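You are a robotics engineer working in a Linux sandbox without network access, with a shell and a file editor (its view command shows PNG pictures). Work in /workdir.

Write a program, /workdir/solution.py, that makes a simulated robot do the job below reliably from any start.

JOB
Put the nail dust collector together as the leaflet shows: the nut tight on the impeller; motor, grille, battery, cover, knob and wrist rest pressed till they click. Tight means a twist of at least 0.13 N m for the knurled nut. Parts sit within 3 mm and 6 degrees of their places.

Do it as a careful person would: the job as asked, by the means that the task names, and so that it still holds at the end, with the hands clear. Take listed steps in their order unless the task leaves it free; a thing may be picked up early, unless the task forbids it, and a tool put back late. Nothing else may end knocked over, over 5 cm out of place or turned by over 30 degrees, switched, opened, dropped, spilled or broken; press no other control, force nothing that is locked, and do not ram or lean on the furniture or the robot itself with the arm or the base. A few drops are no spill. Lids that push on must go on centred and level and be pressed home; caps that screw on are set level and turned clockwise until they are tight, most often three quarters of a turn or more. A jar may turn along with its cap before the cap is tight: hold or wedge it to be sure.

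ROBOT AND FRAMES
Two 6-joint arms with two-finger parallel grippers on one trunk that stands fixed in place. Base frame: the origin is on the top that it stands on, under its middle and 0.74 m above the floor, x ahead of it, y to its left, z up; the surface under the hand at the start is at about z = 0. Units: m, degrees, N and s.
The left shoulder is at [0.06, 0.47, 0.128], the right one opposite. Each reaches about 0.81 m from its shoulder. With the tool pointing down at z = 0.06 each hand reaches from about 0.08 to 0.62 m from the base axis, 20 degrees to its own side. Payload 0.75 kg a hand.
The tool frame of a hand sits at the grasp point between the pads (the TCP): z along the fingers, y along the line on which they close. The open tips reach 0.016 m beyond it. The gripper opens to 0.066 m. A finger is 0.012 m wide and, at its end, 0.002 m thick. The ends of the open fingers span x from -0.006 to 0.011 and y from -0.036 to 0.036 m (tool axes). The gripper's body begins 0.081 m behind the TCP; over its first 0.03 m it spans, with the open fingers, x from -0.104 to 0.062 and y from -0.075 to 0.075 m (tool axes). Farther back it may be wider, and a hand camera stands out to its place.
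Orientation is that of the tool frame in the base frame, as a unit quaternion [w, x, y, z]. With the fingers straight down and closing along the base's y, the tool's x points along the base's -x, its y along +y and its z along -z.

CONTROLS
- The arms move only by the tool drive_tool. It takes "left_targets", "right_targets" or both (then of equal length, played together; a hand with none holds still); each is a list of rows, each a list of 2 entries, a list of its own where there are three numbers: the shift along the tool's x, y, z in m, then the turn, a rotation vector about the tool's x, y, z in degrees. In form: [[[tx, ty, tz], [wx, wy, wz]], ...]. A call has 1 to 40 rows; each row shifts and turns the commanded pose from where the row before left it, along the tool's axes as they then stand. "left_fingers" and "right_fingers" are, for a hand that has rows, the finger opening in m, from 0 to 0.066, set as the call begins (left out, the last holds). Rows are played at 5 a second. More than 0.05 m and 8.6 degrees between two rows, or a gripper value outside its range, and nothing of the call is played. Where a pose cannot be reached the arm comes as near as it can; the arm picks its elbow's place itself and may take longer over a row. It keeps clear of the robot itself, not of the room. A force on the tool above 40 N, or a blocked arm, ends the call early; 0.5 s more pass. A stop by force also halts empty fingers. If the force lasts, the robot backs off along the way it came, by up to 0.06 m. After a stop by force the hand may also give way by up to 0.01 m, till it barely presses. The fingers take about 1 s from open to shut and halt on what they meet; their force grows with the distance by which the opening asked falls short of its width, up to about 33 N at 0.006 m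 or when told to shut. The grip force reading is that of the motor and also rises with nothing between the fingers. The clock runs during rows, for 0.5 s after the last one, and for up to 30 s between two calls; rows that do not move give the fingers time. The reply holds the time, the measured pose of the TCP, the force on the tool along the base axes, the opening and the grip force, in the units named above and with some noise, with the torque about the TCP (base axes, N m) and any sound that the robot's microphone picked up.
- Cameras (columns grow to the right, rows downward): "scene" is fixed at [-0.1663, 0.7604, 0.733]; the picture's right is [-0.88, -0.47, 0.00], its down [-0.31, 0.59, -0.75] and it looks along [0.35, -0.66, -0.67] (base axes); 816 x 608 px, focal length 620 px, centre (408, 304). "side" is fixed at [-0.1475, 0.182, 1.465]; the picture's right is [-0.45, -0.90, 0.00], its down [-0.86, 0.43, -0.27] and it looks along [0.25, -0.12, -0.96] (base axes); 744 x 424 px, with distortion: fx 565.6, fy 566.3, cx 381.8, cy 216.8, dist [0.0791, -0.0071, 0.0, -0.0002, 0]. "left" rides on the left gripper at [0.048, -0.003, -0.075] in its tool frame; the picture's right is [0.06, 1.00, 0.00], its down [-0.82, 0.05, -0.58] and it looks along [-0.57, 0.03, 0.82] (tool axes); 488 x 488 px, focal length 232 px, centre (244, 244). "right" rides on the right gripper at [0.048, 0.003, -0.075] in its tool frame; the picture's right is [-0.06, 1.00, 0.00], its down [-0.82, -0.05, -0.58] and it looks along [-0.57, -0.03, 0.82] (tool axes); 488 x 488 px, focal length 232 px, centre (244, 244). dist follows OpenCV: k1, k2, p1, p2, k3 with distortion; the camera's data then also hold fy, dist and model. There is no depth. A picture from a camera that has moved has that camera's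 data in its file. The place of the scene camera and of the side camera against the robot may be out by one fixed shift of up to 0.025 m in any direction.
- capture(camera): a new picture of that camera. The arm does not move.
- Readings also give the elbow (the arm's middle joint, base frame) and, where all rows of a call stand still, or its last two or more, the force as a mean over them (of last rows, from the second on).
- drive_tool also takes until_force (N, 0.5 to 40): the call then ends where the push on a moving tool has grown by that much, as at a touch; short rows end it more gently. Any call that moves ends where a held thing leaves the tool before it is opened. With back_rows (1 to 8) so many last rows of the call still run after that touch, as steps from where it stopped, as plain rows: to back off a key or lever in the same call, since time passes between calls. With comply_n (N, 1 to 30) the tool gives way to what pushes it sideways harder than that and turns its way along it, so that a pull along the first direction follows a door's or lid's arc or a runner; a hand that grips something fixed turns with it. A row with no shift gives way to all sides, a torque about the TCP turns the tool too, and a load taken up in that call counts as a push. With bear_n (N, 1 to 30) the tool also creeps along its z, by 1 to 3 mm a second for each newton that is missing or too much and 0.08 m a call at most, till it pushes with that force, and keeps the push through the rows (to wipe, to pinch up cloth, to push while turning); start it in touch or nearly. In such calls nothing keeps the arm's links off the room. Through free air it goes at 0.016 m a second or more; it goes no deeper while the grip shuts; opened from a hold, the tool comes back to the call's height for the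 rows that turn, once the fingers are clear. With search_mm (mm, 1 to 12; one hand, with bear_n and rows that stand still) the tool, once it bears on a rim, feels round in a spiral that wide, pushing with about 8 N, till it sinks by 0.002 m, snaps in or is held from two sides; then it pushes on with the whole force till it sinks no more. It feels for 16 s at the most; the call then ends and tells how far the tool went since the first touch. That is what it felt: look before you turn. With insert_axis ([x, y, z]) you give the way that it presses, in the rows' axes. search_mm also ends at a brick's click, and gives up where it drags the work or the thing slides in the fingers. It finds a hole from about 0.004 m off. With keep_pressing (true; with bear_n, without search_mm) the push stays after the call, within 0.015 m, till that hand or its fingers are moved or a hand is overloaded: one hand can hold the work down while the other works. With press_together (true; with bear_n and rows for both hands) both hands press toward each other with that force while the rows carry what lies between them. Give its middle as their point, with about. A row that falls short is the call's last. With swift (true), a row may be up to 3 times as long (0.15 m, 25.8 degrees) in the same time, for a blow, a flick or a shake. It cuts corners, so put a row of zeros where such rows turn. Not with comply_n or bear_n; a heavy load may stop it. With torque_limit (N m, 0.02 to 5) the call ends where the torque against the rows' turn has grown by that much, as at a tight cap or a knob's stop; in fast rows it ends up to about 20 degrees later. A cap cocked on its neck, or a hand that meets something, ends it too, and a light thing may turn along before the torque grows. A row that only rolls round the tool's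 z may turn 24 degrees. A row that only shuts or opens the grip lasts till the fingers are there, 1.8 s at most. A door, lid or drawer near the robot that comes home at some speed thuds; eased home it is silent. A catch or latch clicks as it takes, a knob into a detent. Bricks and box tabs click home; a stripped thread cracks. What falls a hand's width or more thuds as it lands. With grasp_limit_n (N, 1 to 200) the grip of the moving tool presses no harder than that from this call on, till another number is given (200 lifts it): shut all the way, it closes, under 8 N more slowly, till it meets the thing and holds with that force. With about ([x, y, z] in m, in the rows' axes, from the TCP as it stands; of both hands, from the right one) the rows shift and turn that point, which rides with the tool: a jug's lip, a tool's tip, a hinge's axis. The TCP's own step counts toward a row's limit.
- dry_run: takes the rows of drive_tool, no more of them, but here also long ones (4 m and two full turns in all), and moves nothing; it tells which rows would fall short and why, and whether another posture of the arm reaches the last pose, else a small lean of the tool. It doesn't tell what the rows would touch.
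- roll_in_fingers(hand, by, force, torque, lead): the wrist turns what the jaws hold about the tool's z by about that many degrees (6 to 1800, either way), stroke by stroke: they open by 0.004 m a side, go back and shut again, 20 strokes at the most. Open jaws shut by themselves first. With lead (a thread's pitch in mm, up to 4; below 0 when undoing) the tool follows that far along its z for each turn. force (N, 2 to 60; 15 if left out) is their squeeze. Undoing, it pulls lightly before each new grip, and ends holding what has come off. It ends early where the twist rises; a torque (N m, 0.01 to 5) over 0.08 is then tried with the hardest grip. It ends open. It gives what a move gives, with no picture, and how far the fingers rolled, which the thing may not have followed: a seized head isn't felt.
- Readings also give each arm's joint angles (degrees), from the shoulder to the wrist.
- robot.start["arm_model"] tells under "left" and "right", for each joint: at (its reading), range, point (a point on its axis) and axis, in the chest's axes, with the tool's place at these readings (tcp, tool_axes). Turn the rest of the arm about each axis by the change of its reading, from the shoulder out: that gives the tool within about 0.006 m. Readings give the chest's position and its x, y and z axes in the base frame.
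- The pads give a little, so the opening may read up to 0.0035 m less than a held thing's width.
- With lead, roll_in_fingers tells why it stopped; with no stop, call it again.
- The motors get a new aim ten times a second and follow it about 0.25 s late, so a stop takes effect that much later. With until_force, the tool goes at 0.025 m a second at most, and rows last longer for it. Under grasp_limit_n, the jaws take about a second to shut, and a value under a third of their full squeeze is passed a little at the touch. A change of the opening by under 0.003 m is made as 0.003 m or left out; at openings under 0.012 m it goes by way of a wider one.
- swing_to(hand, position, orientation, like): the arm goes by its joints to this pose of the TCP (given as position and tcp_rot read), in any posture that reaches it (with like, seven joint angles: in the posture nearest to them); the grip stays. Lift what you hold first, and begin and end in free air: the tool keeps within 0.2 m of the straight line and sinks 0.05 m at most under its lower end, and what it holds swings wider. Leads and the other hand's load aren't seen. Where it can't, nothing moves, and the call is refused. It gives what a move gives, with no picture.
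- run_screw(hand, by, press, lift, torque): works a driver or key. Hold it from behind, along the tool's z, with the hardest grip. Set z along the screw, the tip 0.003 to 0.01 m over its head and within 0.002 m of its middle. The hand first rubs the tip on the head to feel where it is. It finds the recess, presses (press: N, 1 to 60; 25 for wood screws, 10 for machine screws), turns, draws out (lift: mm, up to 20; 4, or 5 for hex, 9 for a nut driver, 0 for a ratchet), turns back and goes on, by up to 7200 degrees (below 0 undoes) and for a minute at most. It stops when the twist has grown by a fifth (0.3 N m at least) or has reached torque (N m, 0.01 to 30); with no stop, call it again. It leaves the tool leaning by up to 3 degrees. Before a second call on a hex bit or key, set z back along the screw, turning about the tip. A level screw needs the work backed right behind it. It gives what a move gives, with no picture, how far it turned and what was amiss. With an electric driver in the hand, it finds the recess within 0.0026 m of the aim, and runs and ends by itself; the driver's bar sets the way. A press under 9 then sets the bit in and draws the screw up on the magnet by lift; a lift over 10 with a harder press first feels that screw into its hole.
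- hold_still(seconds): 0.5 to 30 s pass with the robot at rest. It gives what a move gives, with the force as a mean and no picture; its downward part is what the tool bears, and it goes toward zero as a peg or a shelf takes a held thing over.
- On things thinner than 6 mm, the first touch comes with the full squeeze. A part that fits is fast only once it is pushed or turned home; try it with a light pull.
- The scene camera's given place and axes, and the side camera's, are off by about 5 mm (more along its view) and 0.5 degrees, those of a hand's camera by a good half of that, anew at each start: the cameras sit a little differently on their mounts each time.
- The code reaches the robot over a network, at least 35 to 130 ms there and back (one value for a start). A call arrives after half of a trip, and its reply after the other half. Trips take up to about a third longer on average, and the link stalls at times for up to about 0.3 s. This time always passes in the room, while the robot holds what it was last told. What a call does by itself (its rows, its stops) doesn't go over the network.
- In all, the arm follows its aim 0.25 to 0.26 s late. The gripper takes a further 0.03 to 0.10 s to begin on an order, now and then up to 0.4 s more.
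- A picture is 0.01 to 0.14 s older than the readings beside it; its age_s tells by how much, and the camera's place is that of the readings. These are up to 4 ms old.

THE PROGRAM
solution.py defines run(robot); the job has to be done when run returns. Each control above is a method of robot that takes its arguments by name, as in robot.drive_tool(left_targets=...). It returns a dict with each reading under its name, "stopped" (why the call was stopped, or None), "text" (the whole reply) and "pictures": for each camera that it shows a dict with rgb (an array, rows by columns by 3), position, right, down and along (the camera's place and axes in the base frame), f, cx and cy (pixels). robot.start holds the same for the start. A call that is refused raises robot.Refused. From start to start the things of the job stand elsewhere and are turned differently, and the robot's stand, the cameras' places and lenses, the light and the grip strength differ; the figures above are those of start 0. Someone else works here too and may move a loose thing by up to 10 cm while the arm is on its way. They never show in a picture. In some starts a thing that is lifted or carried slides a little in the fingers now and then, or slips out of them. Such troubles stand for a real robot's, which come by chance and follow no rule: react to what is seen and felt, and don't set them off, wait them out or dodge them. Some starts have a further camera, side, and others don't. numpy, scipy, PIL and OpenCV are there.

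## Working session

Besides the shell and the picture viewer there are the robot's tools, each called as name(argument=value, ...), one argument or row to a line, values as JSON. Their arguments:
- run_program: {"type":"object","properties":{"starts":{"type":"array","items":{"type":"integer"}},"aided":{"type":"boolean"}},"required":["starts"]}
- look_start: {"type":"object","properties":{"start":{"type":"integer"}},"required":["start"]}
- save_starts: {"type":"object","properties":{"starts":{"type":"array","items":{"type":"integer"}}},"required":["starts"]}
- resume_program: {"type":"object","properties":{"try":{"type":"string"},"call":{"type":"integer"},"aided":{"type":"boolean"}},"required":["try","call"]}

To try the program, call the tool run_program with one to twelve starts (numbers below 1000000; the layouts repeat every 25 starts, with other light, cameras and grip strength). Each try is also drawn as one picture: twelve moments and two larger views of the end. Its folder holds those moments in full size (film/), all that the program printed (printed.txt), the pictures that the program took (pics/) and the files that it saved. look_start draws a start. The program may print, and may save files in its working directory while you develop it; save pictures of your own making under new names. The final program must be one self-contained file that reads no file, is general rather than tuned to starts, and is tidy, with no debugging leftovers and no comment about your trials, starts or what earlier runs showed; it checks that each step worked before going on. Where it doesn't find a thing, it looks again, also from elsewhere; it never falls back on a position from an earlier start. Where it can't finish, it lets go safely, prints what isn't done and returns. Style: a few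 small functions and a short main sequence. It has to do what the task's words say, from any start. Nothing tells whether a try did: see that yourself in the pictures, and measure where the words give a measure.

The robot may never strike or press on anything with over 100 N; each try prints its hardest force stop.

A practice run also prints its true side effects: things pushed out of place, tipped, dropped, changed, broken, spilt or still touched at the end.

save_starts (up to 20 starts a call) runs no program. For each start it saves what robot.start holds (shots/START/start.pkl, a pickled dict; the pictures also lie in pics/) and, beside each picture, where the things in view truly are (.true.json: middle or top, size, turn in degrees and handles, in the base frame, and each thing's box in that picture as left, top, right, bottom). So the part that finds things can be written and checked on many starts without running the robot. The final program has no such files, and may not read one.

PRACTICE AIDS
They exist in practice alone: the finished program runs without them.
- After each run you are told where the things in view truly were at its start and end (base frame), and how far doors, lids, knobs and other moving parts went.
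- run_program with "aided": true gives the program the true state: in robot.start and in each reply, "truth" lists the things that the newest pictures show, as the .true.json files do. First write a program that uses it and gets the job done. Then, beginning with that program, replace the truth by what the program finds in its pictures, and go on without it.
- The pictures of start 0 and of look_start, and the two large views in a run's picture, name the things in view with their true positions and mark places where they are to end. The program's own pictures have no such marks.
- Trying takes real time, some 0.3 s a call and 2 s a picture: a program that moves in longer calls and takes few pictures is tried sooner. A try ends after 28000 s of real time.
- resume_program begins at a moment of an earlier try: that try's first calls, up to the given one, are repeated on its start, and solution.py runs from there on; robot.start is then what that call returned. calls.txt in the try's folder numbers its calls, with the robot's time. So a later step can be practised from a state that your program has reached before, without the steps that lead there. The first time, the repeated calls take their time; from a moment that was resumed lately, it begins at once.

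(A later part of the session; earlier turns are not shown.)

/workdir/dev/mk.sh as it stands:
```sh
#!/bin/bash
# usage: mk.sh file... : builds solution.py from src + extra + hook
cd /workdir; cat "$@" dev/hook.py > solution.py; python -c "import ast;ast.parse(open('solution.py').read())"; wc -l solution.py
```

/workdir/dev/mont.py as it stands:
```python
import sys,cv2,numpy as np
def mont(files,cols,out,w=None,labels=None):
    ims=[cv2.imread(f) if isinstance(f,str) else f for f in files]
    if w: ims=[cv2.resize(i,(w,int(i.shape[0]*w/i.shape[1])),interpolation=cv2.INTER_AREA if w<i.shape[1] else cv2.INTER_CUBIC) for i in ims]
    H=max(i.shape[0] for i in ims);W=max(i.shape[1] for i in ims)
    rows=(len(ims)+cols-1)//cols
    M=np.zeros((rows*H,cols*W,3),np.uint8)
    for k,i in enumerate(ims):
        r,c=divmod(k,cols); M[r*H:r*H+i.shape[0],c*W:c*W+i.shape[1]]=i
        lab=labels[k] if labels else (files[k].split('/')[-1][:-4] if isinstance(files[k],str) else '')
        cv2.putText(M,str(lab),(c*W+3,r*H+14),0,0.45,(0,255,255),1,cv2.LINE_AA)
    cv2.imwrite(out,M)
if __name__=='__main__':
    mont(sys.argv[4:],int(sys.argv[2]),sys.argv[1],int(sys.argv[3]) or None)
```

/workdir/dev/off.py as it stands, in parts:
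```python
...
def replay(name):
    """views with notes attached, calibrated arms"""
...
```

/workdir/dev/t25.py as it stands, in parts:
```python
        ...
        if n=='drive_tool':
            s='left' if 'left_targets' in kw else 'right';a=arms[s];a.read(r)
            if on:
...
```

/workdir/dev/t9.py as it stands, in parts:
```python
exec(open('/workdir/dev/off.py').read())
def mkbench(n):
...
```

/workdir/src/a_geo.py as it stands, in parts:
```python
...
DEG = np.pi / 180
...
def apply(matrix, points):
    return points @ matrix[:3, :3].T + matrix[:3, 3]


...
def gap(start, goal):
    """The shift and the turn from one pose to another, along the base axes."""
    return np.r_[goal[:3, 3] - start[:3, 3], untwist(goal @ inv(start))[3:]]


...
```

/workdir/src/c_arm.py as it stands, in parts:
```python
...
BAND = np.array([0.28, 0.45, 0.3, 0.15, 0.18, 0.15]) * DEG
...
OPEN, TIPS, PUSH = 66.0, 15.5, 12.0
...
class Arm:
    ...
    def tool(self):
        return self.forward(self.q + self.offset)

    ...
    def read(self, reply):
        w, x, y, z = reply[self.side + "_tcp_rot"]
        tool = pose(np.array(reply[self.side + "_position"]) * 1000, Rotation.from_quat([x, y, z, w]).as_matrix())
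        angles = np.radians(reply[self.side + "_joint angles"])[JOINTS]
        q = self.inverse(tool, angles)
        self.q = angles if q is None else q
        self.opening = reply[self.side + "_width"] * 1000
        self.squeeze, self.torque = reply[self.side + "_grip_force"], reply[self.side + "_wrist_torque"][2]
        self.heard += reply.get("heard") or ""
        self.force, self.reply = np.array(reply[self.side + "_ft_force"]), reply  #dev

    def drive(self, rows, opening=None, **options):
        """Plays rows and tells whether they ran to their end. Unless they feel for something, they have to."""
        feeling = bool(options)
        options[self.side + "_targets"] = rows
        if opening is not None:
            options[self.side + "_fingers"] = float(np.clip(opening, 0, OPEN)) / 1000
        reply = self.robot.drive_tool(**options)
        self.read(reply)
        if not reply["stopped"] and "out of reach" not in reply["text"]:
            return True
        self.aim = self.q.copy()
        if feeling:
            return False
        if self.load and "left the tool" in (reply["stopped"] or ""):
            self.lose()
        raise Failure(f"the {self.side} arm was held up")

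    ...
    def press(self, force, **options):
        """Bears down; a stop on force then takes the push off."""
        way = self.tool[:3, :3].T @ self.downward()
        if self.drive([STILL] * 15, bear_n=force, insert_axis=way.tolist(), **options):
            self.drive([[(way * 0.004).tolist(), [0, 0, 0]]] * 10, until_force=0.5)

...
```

```bash
cd /workdir; tail -12 runs/018_start5/calls.txt | cut -c1-250; tail -42 runs/018_start0/calls.txt | cut -c1-200; cat > dev/calls.py <<'E'
exec(open('/workdir/dev/off.py').read())
L,arms,V=replay(sys.argv[1]);lo,hi=int(sys.argv[2]),int(sys.argv[3]);k=0;t=0
for n,kw,r in L[1:]:
    if n=='note':
        if lo<=k<=hi:
            if kw['tag']=='load':g=gap(kw['prior'],kw['grip']);print('    load',kw['name'],'m%.2f'%kw['match'],g[:3].round(1),(g[3:]/DEG).round(1))
            elif kw['tag'] in('measure','housing'):g=gap(kw['prior'],kw['place']);print('   ',kw['tag'],kw.get('name',''),'m%.2f'%kw['match'],kw['place'][:3,3].round(1),g[:3].round(1),(g[3:]/DEG).round(1),kw.get('shown',''))
            else:print('   ',kw['tag'],{a:(b.round(2) if isinstance(b,np.ndarray) else b) for a,b in kw.items() if a!='tag' and not(isinstance(b,np.ndarray) and b.ndim>1) and not isinstance(b,list)})
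        continue
    k+=1
    if n=='drive_tool':
        s='left' if 'left_targets' in kw else 'right';a=arms[s];a.read(r)
        if lo<=k<=hi:print(k,s[0],len(kw[s+'_targets']),'%.1fs'%(r['time']-t),'tips',apply(a.tool,TIPS*Z).round(1),'z',(a.tool[:2,2]/DEG).round(1),'q5',round(a.q[5]/DEG),'F',a.force,'T',r[s+'_wrist_torque'][2],'o',round(a.opening,1),r[s+'_grip_force'],*[f'{x}={np.round(y,3)}' for x,y in kw.items() if 'targets' not in x and x!='insert_axis'],(r.get('heard') or '')[:30],(r['stopped'] or '')[:100])
        t=r['time']
E
python dev/calls.py 018_start5 40 50;python dev/calls.py 018_start0 48 110
```

```text
36 73.9 s drive_tool
37 74.0 s capture
38 80.3 s drive_tool
39 85.3 s drive_tool
40 85.4 s capture
41 91.9 s drive_tool
42 91.9 s capture
43 96.9 s drive_tool
44 97.0 s capture
45 100.8 s drive_tool
46 102.0 s drive_tool
47 103.7 s drive_tool
60 159.5 s drive_tool
61 161.5 s drive_tool
62 163.5 s drive_tool
63 165.5 s drive_tool
64 167.5 s drive_tool
65 169.5 s drive_tool
66 172.2 s drive_tool
67 172.3 s capture
68 174.6 s drive_tool
69 174.7 s capture
70 176.7 s drive_tool
71 179.9 s drive_tool
72 185.0 s drive_tool
73 186.3 s drive_tool
74 186.3 s capture
75 189.4 s drive_tool
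76 189.5 s capture
77 192.6 s drive_tool
78 192.7 s capture
79 195.2 s drive_tool
80 195.2 s capture
81 198.5 s drive_tool
82 198.6 s capture
83 201.9 s drive_tool
84 202.0 s capture
85 204.9 s drive_tool
86 206.2 s drive_tool
87 206.2 s capture
88 209.3 s drive_tool
89 209.4 s capture
90 212.4 s drive_tool
91 212.5 s capture
92 215.0 s drive_tool
93 215.1 s capture
94 218.1 s drive_tool
95 218.2 s capture
96 221.5 s drive_tool
97 221.5 s capture
98 251.7 s drive_tool
99 253.6 s drive_tool
100 255.5 s drive_tool
101 256.8 s drive_tool
    misses {}
41 r 15 6.6s tips [286.6   8.7 244.6] z [ 3.4 10.4] q5 -62 F [ -5.7 -10.2  -6. ] T -0.13 o 66.1 0.1 right_fingers=0.066  
    misses {}
43 r 14 5.0s tips [301.9  28.  206.8] z [1.  6.5] q5 -3 F [-1.6 -1.4  0.6] T 0.04 o 66.1 0.0 right_fingers=0.066  
    misses {}
45 l 6 3.9s tips [309.7 467.7 283.4] z [-7.3 -7.7] q5 -7 F [ 1.1 -0.1 -0.6] T -0.02 o 66.1 0.0 left_fingers=0.066  
46 l 3 1.2s tips [312.4 471.2 281.3] z [-7.1 -7.6] q5 -7 F [-2.  -0.5 -0.4] T -0.08 o 66.1 0.0  
47 r 6 1.7s tips [301.9  28.2 205.9] z [0.9 6.4] q5 -3 F [-1.1 -2.   1.2] T 0.11 o 66.1 0.0 right_fingers=0.066  
    misses {}
    cal {}
49 l 3 31.2s tips [307.1 473.6 278.2] z [-8.5 -5.8] q5 -4 F [-0.8  1.2 -1.1] T -0.09 o 66.0 0.1  
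50 r 14 3.5s tips [ 178.3 -300.5  104.1] z [-0.3 20.4] q5 -74 F [3.3 3.5 0.3] T -0.09 o 66.0 0.0 right_fingers=0.066  
    measure motor m0.61 [ 175.3 -281.6   14.7] [-1.1  0.1 -1.2] [0.  0.  1.2] 
52 r 11 3.0s tips [ 178.6 -278.8   49.7] z [-0.8 20.3] q5 -77 F [ 1.  -0.9  2.3] T 0.02 o 39.0 0.0 right_fingers=0.039  
    measure motor m0.57 [ 174.8 -280.7   14.6] [-0.5  0.9 -0.1] [0.  0.  0.5] 
54 r 7 2.2s tips [ 178.1 -278.6   49.2] z [-0.9 20.2] q5 -77 F [-2.4  0.5 -0.5] T -0.11 o 39.0 0.1  
55 r 7 2.0s tips [ 177.3 -278.5   48.6] z [-1.  20.1] q5 -77 F [-2.  -0.1  0. ] T -0.04 o 39.0 0.0  
56 r 7 2.0s tips [ 177.2 -278.9   49. ] z [-1.2 20. ] q5 -77 F [-2.7 -0.5 -1.6] T -0.09 o 39.0 0.0  
57 r 7 2.0s tips [ 178.3 -278.7   49.6] z [-0.8 20.1] q5 -77 F [-0.2 -1.2  0.7] T 0.06 o 39.0 0.0  
58 r 7 2.0s tips [ 177.6 -278.4   49.9] z [-1.  20.3] q5 -77 F [-1.4 -0.6 -0.6] T 0.01 o 39.0 0.1  
59 r 7 1.9s tips [ 176.9 -278.6   48.7] z [-1.2 20. ] q5 -77 F [-1.9 -1.8  1.4] T 0.05 o 39.0 0.1  
60 r 7 2.0s tips [ 177.5 -278.1   49.2] z [-0.9 20. ] q5 -77 F [-3.  -0.8 -1. ] T 0.02 o 39.0 0.0  
61 r 7 2.0s tips [ 177.5 -279.4   49.3] z [-1.  19.9] q5 -76 F [-2.3 -2.3 -2.2] T 0.02 o 39.0 0.1  
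62 r 7 2.0s tips [ 177.8 -277.3   50.7] z [-0.6 20.3] q5 -76 F [-2.3 -0.3 -0.4] T 0.03 o 39.0 0.1  
63 r 7 2.0s tips [ 178.1 -277.4   49.9] z [-0.9 20.4] q5 -77 F [-1.3  0.4  1.6] T -0.04 o 39.0 0.0  
64 r 7 2.0s tips [ 177.8 -278.6   50.1] z [-1.  20.2] q5 -77 F [-1.1  1.5  1.7] T -0.09 o 39.0 0.0  
65 r 7 2.0s tips [ 178.6 -278.6   49.2] z [-0.9 20.1] q5 -77 F [-1.  -0.3  0.8] T 0.01 o 39.0 0.0  
66 r 11 2.7s tips [ 178.  -264.6   16.9] z [-1.1 20.3] q5 -81 F [ 0.  -1.3  3.4] T 0.01 o 39.0 0.0  
    measure motor m0.49 [ 174.9 -279.9   14. ] [ 0.1  0.8 -0.6] [ 0.1  0.  -0.6] 
    pick {'name': 'motor', 'err': array([ -2.6 , -15.66,  -8.36,  -0.06,   0.04,  -0.02])}
68 r 6 2.4s tips [ 177.  -265.4   16.1] z [-1.1 20. ] q5 -80 F [-0.3 -1.5  1.2] T 0.02 o 0.0 25.6 right_fingers=0.0  
70 r 6 2.1s tips [ 176.8 -265.3   16.1] z [-1.2 20.1] q5 -81 F [0.3 0.2 0.6] T 0.04 o 12.0 0.0 right_fingers=0.012  
71 r 13 3.2s tips [ 174.  -262.1  136.4] z [ 1.3 22.8] q5 -65 F [ 0.7  0.2 -2.4] T 0.03 o 12.0 0.1  
72 r 22 5.1s tips [ 308.2 -478.6  271.5] z [-8.9  3.9] q5 -9 F [-4.8  0.7 -4.7] T 0.07 o 12.0 0.2  
73 l 3 1.3s tips [306.8 474.7 277.7] z [-8.8 -5.7] q5 -4 F [1.4 0.8 1.2] T -0.1 o 66.0 0.0 left_fingers=0.066  
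75 l 12 3.1s tips [225.3 292.6 296.2] z [-4.8  2.3] q5 2 F [-0.6  1.5 -2.6] T -0.02 o 66.0 0.1 left_fingers=0.066  
77 l 12 3.2s tips [ 38.7 218.3 298.7] z [4.2 4.2] q5 8 F [-0.1  1.9 -2.6] T -0.05 o 66.0 0.0 left_fingers=0.066  
79 l 9 2.6s tips [  9.3 141.6 296.2] z [  2.5 -23.3] q5 9 F [-1.9 -2.6  2.5] T 0.07 o 66.0 0.1 left_fingers=0.066  
81 l 13 3.3s tips [203.4 163.2 307.4] z [  9.8 -20.2] q5 4 F [-2.1  2.4 -1.5] T 0.05 o 66.0 0.0 left_fingers=0.066  
83 l 13 3.4s tips [359.4 324.1 296.7] z [ 12.4 -13.9] q5 -3 F [-0.8 -1.4  1.7] T 0.1 o 66.0 0.2 left_fingers=0.066  
85 l 11 3.0s tips [300.3 477.6 277.2] z [-8.9 -9. ] q5 -7 F [-0.7 -0.3 -0.4] T -0.02 o 66.0 0.1  
86 r 3 1.3s tips [ 309.1 -479.5  272.5] z [-8.8  4.3] q5 -9 F [ 0.1 -1.9 -0.7] T 0.11 o 65.8 0.0 right_fingers=0.066  
88 r 12 3.1s tips [ 232.5 -296.7  283. ] z [-4.3 -4.6] q5 -4 F [-2.7 -4.  -5. ] T 0.06 o 65.8 0.1 right_fingers=0.066  
90 r 12 3.1s tips [  50.2 -217.   279. ] z [ 4.6 -7.3] q5 1 F [ 1.3 -5.1 -4.9] T 0.02 o 65.8 0.0 right_fingers=0.066  
92 r 9 2.6s tips [  23.3 -137.   272.1] z [ 4.  20.6] q5 2 F [-1.8  5.3  3.3] T -0.08 o 65.8 0.2 right_fingers=0.066  
94 r 12 3.1s tips [ 218.4 -165.8  287.2] z [11.5 17. ] q5 -2 F [-2.3 -1.9 -3. ] T -0.1 o 65.8 0.1 right_fingers=0.066  
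96 r 13 3.4s tips [ 370.5 -334.1  289.6] z [14.1  9.5] q5 -7 F [-3.6 -1.3 -5.4] T -0.05 o 65.8 0.2 right_fingers=0.066  
98 r 11 30.2s tips [ 307.6 -485.1  280.8] z [-6.9  5.7] q5 -10 F [-3.1  1.3 -2.4] T 0.04 o 65.8 0.0  
99 l 6 1.9s tips [300.  478.2 276.3] z [-9.4 -9.2] q5 -7 F [-0.4  0.   0.8] T 0.02 o 66.0 0.1 left_fingers=0.066  
100 r 6 1.9s tips [ 307.8 -485.4  280.9] z [-6.9  5.7] q5 -10 F [-2.1  1.1 -1.6] T 0.0 o 65.8 0.0 right_fingers=0.066  
101 r 3 1.3s tips [ 307.9 -485.6  280.7] z [-6.8  5.7] q5 -11 F [ 0.2 -1.   0.9] T 0.13 o 65.8 0.0  
```

```bash
cd /workdir; diff src_016/c_arm.py src/c_arm.py | head -150
```

```text
9c9,17
< OPEN, TIPS = 66.0, 15.5
---
> OPEN, TIPS, PUSH = 66.0, 15.5, 12.0
> 
> 
> class Failure(Exception):
>     """A step that did not work."""
> 
> 
> class GiveUp(Exception):
>     """Something that another try would not mend."""
91c99
<         self.force = np.array(reply[self.side + "_ft_force"])
---
>         self.squeeze, self.torque = reply[self.side + "_grip_force"], reply[self.side + "_wrist_torque"][2]
93c101
<         self.reply = reply
---
>         self.force, self.reply = np.array(reply[self.side + "_ft_force"]), reply  #dev
96c104,105
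<         """Plays rows; tells whether they ran to their end."""
---
>         """Plays rows and tells whether they ran to their end. Unless they feel for something, they have to."""
>         feeling = bool(options)
100,104c109,122
<         self.read(self.robot.drive_tool(**options))
<         whole = not self.reply["stopped"] and "out of reach" not in self.reply["text"]
<         if not whole:
<             self.aim = self.q.copy()
<         return whole
---
>         reply = self.robot.drive_tool(**options)
>         self.read(reply)
>         if not reply["stopped"] and "out of reach" not in reply["text"]:
>             return True
>         self.aim = self.q.copy()
>         if feeling:
>             return False
>         if self.load and "left the tool" in (reply["stopped"] or ""):
>             self.lose()
>         raise Failure(f"the {self.side} arm was held up")
> 
>     def lose(self):
>         self.load.place = self.load = None
>         raise Failure("it slipped out of the fingers")
124,130c142,157
<         whole = self.play(aims, **options)
<         if whole:
<             miss = path[-1] - self.q
<             bias = self.bias + learn * miss * (swept | (np.abs(miss) > 2 * BAND))
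<             self.bias = np.clip(bias, -1.2 * DEG, 1.2 * DEG)
<             self.aim = self.aim + self.bias - bias
<         return whole
---
>         if not self.play(aims, **options):
>             return False
>         miss = path[-1] - self.q
>         bias = np.clip(self.bias + learn * miss * (swept | (np.abs(miss) > 2 * BAND)), -1.2 * DEG, 1.2 * DEG)
>         self.aim, self.bias = self.aim + bias - self.bias, bias
>         return True
> 
>     def trace(self, tools, **options):
>         """Takes the tool through these poses."""
>         q, path = self.q + self.offset, []
>         for tool in tools:
>             q = self.inverse(tool, q)
>             if q is None:
>                 raise Failure(f"it is out of the {self.side} arm's reach")
>             path.append(q - self.offset)
>         return self.follow(path, **options)
142,152c169,172
<         start, q, path = self.tool, self.q + self.offset, []
<         step = gap(start, goal)
<         rows = int(max(norm(step[:3]) / stride, norm(step[3:]) / DEG / 4))
<         speed = np.r_[0.5, np.ones(rows), 0.6, 0.35, 0.2, 0.1]
<         for share in np.cumsum(speed) / speed.sum():
<             rotation = (twist(share * step) @ start)[:3, :3]
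<             q = self.inverse(pose(start[:3, 3] + share * step[:3], rotation), q)
<             if q is None:
<                 return False
<             path.append(q - self.offset)
<         return self.follow(path, **options)
---
>         start, step = self.tool, gap(self.tool, goal)
>         speed = np.r_[0.5, np.ones(int(max(norm(step[:3]) / stride, norm(step[3:]) / DEG / 4))), 0.6, 0.35, 0.2, 0.1]
>         self.trace([pose(start[:3, 3] + share * step[:3], (twist(share * step) @ start)[:3, :3])
>                     for share in np.cumsum(speed) / speed.sum()], **options)
160,162c180,185
<     def settle(self, goal, near, grip=np.eye(4), over=0.0, tries=12):
<         """Brings the frame at grip so high over the goal that the shoulder alone would lower it there."""
<         for _ in range(tries):
---
>     def settle(self, goal, near, grip=np.eye(4), over=0.0):
>         """Brings the frame at grip so high over the goal that the shoulder alone would lower it there.
> 
>         Gives the number of steps that it took.
>         """
>         for steps in range(12):
175,176c198,199
<                 return True
<         return False
---
>                 break
>         return steps
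192a216,219
>     def downward(self):
>         """The way to shift the aim so that the soft joints push straight down: it leans inward."""
>         return (at(yaw=self.bearing(self.tool[:3, 3])) @ turn(Y, 5))[:3, :3] @ -Z
> 
194,196c221,222
<         """Bears down, leaning in so that the soft joints push straight; a stop on force then takes the push off."""
<         tool = self.tool
<         way = tool[:3, :3].T @ (at(yaw=self.bearing(tool[:3, 3])) @ turn(Y, 5))[:3, :3] @ -Z
---
>         """Bears down; a stop on force then takes the push off."""
>         way = self.tool[:3, :3].T @ self.downward()
198,199c224,241
<             while self.drive([[(way * 0.004).tolist(), [0, 0, 0]]], until_force=0.5):
<                 pass
---
>             self.drive([[(way * 0.004).tolist(), [0, 0, 0]]] * 10, until_force=0.5)
> 
>     @property
>     def rolled(self):
>         """How many degrees clockwise from the middle of its range the hand stands."""
>         return np.sign(self.tool0[:3, 2] @ self.axes[5]) * self.q[5] / DEG
> 
>     def roll(self, degrees):
>         """Rolls the hand alone, clockwise."""
>         rows = int(abs(degrees) / 22) + 1
>         self.aim = self.aim + np.eye(6)[5] * np.sign(self.tool0[:3, 2] @ self.axes[5]) * degrees * DEG
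>         self.drive([[[0, 0, 0], [0, 0, degrees / rows]]] * rows)
> 
>     def wind(self, centre, degrees, **options):
>         """Turns the hand clockwise round the upright through a point, and keeps pushing down."""
>         pushed, start = pose(centre + PUSH * self.downward()), pose(-centre) @ self.tool
>         angles = np.linspace(0, degrees, int(degrees / 7.5) + 2)
>         return self.trace([pushed @ turn(Z, -angle) @ start for angle in angles], learn=0, rest=2, **options)
201,207c243,244
<     def roll(self, angle, stride, **options):
<         """Rolls the hand alone to this many degrees clockwise from the middle of its range."""
<         clockwise = np.sign(self.tool0[:3, 2] @ self.axes[5])
<         rest = angle - clockwise * self.aim[5] / DEG
<         rows = int(abs(rest) / stride) + 1
<         self.aim = np.r_[self.aim[:5], clockwise * angle * DEG]
<         return self.drive([[[0, 0, 0], [0, 0, rest / rows]]] * rows, **options)
---
>     def relax(self):
>         self.follow([self.q], 0)
```

```bash
cd /workdir; python - <<'E'
p='src/c_arm.py';s=open(p).read()
old=s[s.index("        bias = np.clip(self.bias + learn"):s.index("        return True\n\n    def trace")]
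new='''        bias = self.bias + learn * miss * (swept | (np.abs(miss) > 2 * BAND))
        self.bias = np.clip(bias, -1.2 * DEG, 1.2 * DEG)
        self.aim = self.aim + self.bias - bias
'''
open(p,'w').write(s.replace(old,new))
E
diff src_016/f_bench.py src/f_bench.py | head -120; dev/mk.sh src/[a-i]*.py
```

```text
13,20d12
< class Failure(Exception):
<     """A step that did not work."""
< 
< 
< class GiveUp(Exception):
<     """Something that another try would not mend."""
< 
< 
25c17
<     half = [(x, y + opening / 2, z, r) for x, y, z, r in finger] + [(-3, 59, -89, 19), (-3, 30, -89, 19), (-92, 12, -115, 20)]
---
>     half = [(x, y + opening / 2, z, r) for x, y, z, r in finger] + [(10, 59, -89, 19), (-10, 59, -89, 19), (-3, 30, -89, 19), (-92, 12, -115, 20)]
41c33
<         self.fitted, self.lost = {}, False
---
>         self.fitted, self.shunned, self.lost = {}, [], False
50,51c42,43
<     def clicks_due(self):
<         """How many of the fitted parts have not snapped in, or have popped out again."""
---
>     def click_due(self, thing):
>         """Whether the thing has yet to snap in, or something has popped out again."""
53c45
<         return sum(self.things[name].clicks for name in self.fitted) - heard.count("snap") + heard.count("pop")
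---
>         return thing.clicks + heard.count("pop") > heard.count("snap")
71a64,66
>     def make_way(self, arm):
>         self.park(self.arms[1 - self.arms.index(arm)])
> 
95,107c90
<         if not arm.follow(max(paths, key=room), opening=opening):
<             raise Failure(f"the {arm.side} arm was stopped on its way")
< 
<     def gaze(self, arm, point, far, spin=0, lean=0):
<         """A picture of the point from about this far, or None if the arm can't get there."""
<         for lean in range(lean, 60, 5):
<             tool = at(*point, arm.bearing(point)) @ turn(Y, -lean) @ turn(Z, spin) @ DOWN
<             tool = tool @ at(0.186 * far - 48, 0, 75 - 0.983 * far)
<             q = arm.posture(tool)
<             if q is not None and tool[2, 3] > 130 and self.clearance([tool], hand_points(OPEN)).min() > 30:
<                 self.travel(arm, q, None if arm.load else OPEN)
<                 return arm.look()
<         return None
---
>         arm.follow(max(paths, key=room), opening=opening)
111c94
<     def scan(self, arm, shift=0):
---
>     def scan(self, arm, shift):
114,115c97
<         for other in self.arms:
<             self.park(other)
---
>         self.make_way(arm)
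120a103,116
>     def behold(self, arm, gazes):
>         """Pictures of the housing from these distances and sides; the hand leans as far as it needs to."""
>         self.make_way(arm)
>         for far, spin, least in gazes:
>             point, inward = self.housing.place[:3, 3] + 69 * Z, -np.sign(arm.pivots[0, 1])
>             for lean in range(least, 60, 5):
>                 tool = at(*point, arm.bearing(point)) @ turn(Y, -lean) @ turn(Z, spin * inward) @ DOWN
>                 tool = tool @ at(0.186 * far - 48, 0, 75 - 0.983 * far)
>                 q = arm.posture(tool)
>                 if q is not None and tool[2, 3] > 130 and self.clearance([tool], hand_points(OPEN)).min() > 30:
>                     self.travel(arm, q, OPEN)
>                     yield arm.look()
>                     break
> 
122c118
<         """Finds the joints' offsets that make all sightings of the housing agree."""
---
>         """Finds the joints' offsets that make all sightings of the housing agree; tells whether they do."""
132c128,130
<         errors(least_squares(errors, np.zeros(15), loss="soft_l1").x)
---
>         misses = errors(least_squares(errors, np.zeros(15), loss="soft_l1").x)[:-12].reshape(-1, 6)
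>         note("misses", misses=misses)  #dev
>         return np.percentile(norm(misses[:, :3], axis=1), 75) < 5
149,160c147,149
<     def get_bearings(self):
<         """Looks over the table, learns the arms' errors on the housing and finds the parts."""
<         views, sightings = [], []
<         for arm in self.arms:
<             self.park(arm)
<         for arm in self.arms:
<             scan = self.scan(arm)
<             arm.mount = np.median([fit_mount(view)[0] for view in scan], 0)
<             arm.hue = table_hue(scan)
<             views += scan
<             self.park(arm)
<         self.housing.place = next(candidates(views, self.housing, self.housing.lies[0], TABLE, [FIXTURES]))[0]
---
>     def learn_arms(self):
>         """Sights the housing with both hands; gives the pictures if they tell the arms' errors."""
>         sightings, agreed = [], False
162,166c151,152
<             inward = -np.sign(arm.pivots[0, 1])
<             for far, spin, lean in GAZES:
<                 view = self.gaze(arm, self.housing.place[:3, 3] + 69 * Z, far, spin * inward, lean)
<                 seen = view and self.sight(view)
<                 if seen is not None:
---
>             for view in self.behold(arm, GAZES):
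>                 if (seen := self.sight(view)) is not None:
168,171c154,169
<                     self.calibrate(sightings)
<                     views.append(view)
<             self.park(arm)
<         self.take_stock(views)
---
>                     agreed = self.calibrate(sightings)
>         enough = all(sum(view.arm is arm for view, _ in sightings) > 1 for arm in self.arms)
>         return [view for view, _ in sightings if agreed and enough]
> 
>     def get_bearings(self):
>         """Looks over the table, learns the arms' errors on the housing and finds the parts."""
>         for shift in range(3):
1448 solution.py
```

run_program(
  starts=[0],
  aided=true,
)

```text
start 0: the program ran to its end; ended at 1068 s after 519 calls; force stops 0; side effects: none; picture: runs/019_start0/film.png
truly, at the start (base frame, m): fan impeller middle [0.333, 0.19, 0.006], turned -176.0 degrees; pleated filter middle [0.137, 0.173, 0.013], turned -84.0 degrees; fan motor middle [0.18, -0.3, 0.015], turned -82.0 degrees; knurled nut middle [0.128, -0.285, 0.005], turned -142.0 degrees; intake grille middle [0.265, 0.444, 0.009], turned 43.0 degrees; battery pack middle [0.273, -0.235, 0.021], turned 82.0 degrees; battery cover middle [0.222, -0.394, 0.008], turned -48.0 degrees; fan knob middle [0.059, -0.129, 0.008], turned 172.0 degrees; wrist rest middle [0.368, -0.378, 0.013], turned -95.0 degrees; dust collector housing middle [0.26, -0.05, 0.041], turned -90.0 degrees; dust collector leaflet middle [0.591, -0.064, 0.133], turned -93.0 degrees
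truly, at the end (base frame, m): fan impeller middle [0.239, -0.02, 0.03], turned -79.0 degrees; pleated filter middle [0.238, -0.021, 0.061], turned -89.0 degrees; fan motor middle [0.239, -0.021, 0.026], turned 90.0 degrees; knurled nut middle [0.239, -0.021, 0.04], turned -155.0 degrees; intake grille middle [0.239, -0.021, 0.072], turned 1.0 degrees; battery pack middle [0.259, -0.122, 0.061], turned 91.0 degrees; battery cover middle [0.258, -0.122, 0.078], turned -89.0 degrees; fan knob middle [0.191, -0.123, 0.078], turned 143.0 degrees; wrist rest middle [0.33, -0.05, 0.083], turned -89.0 degrees

motor r 8.2 via 139; 
motor r 4.5  185; tap [-0.4 -1. -2.8]; press 18; press 30; seen [-0.7 -1. -0.1] 1 0.74 snap; 
impeller l 0.3  247; tap [-0.2 0.3 -8. ]; seen [-0.  0.1 -1.5] 1 0.64 ; 
nut r 2.5  300; tap [-0.2 0.5 -3.5]; w 160 0.09 22 pop; w 160 0.08 23 pop; w 159 0.14 23 nap; w 160 0.1 20 nap; w 160 0.11 20 pop; w 160 0.09 19 nap; w 159 0.12 19 nap; w 159 0.04 23 nap; w 159 0.09 0 nap; w -97 -0.28 22 nap; tighten [0.07 0.12 0.18 0.19 0.23] 0.09 22.4; seen [1.  0.5 -0.1] 0 0.63 popsnappopsnappopsnap; 
filter l 0.3  695; tap [-0.2 0. -6.2]; seen [0.5 0.8 -0.2] 1 0.7 ; 
grille l 0.3  745; tap [-1.  0.6 -4.1]; press 18; press 30; seen [-0.5 0.6 1.4] 0 0.6 snap; 
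battery r 0.4  838; tap [-0.7 -0.4 -6.2]; press 18; seen [-0.8 0.1 0.3] 2 0.95 snap; 
cover r 0.3  894; tap [0.3 -0.1 -6.4]; press 18; seen [0. -0.2 0.4] 1 0.73 snap; 
knob r 0.0  962; tap [0.1 1. -5.2]; press 18; seen [0.1 -0.1 0.6] 1 0.72 snap; 
rest r 0.5  1014; tap [-0.5 0.6 -3.4]; press 18; seen [-0.7 0.3 -0.6] 1 0.84 snap; 
calls 519 cpu 92
```

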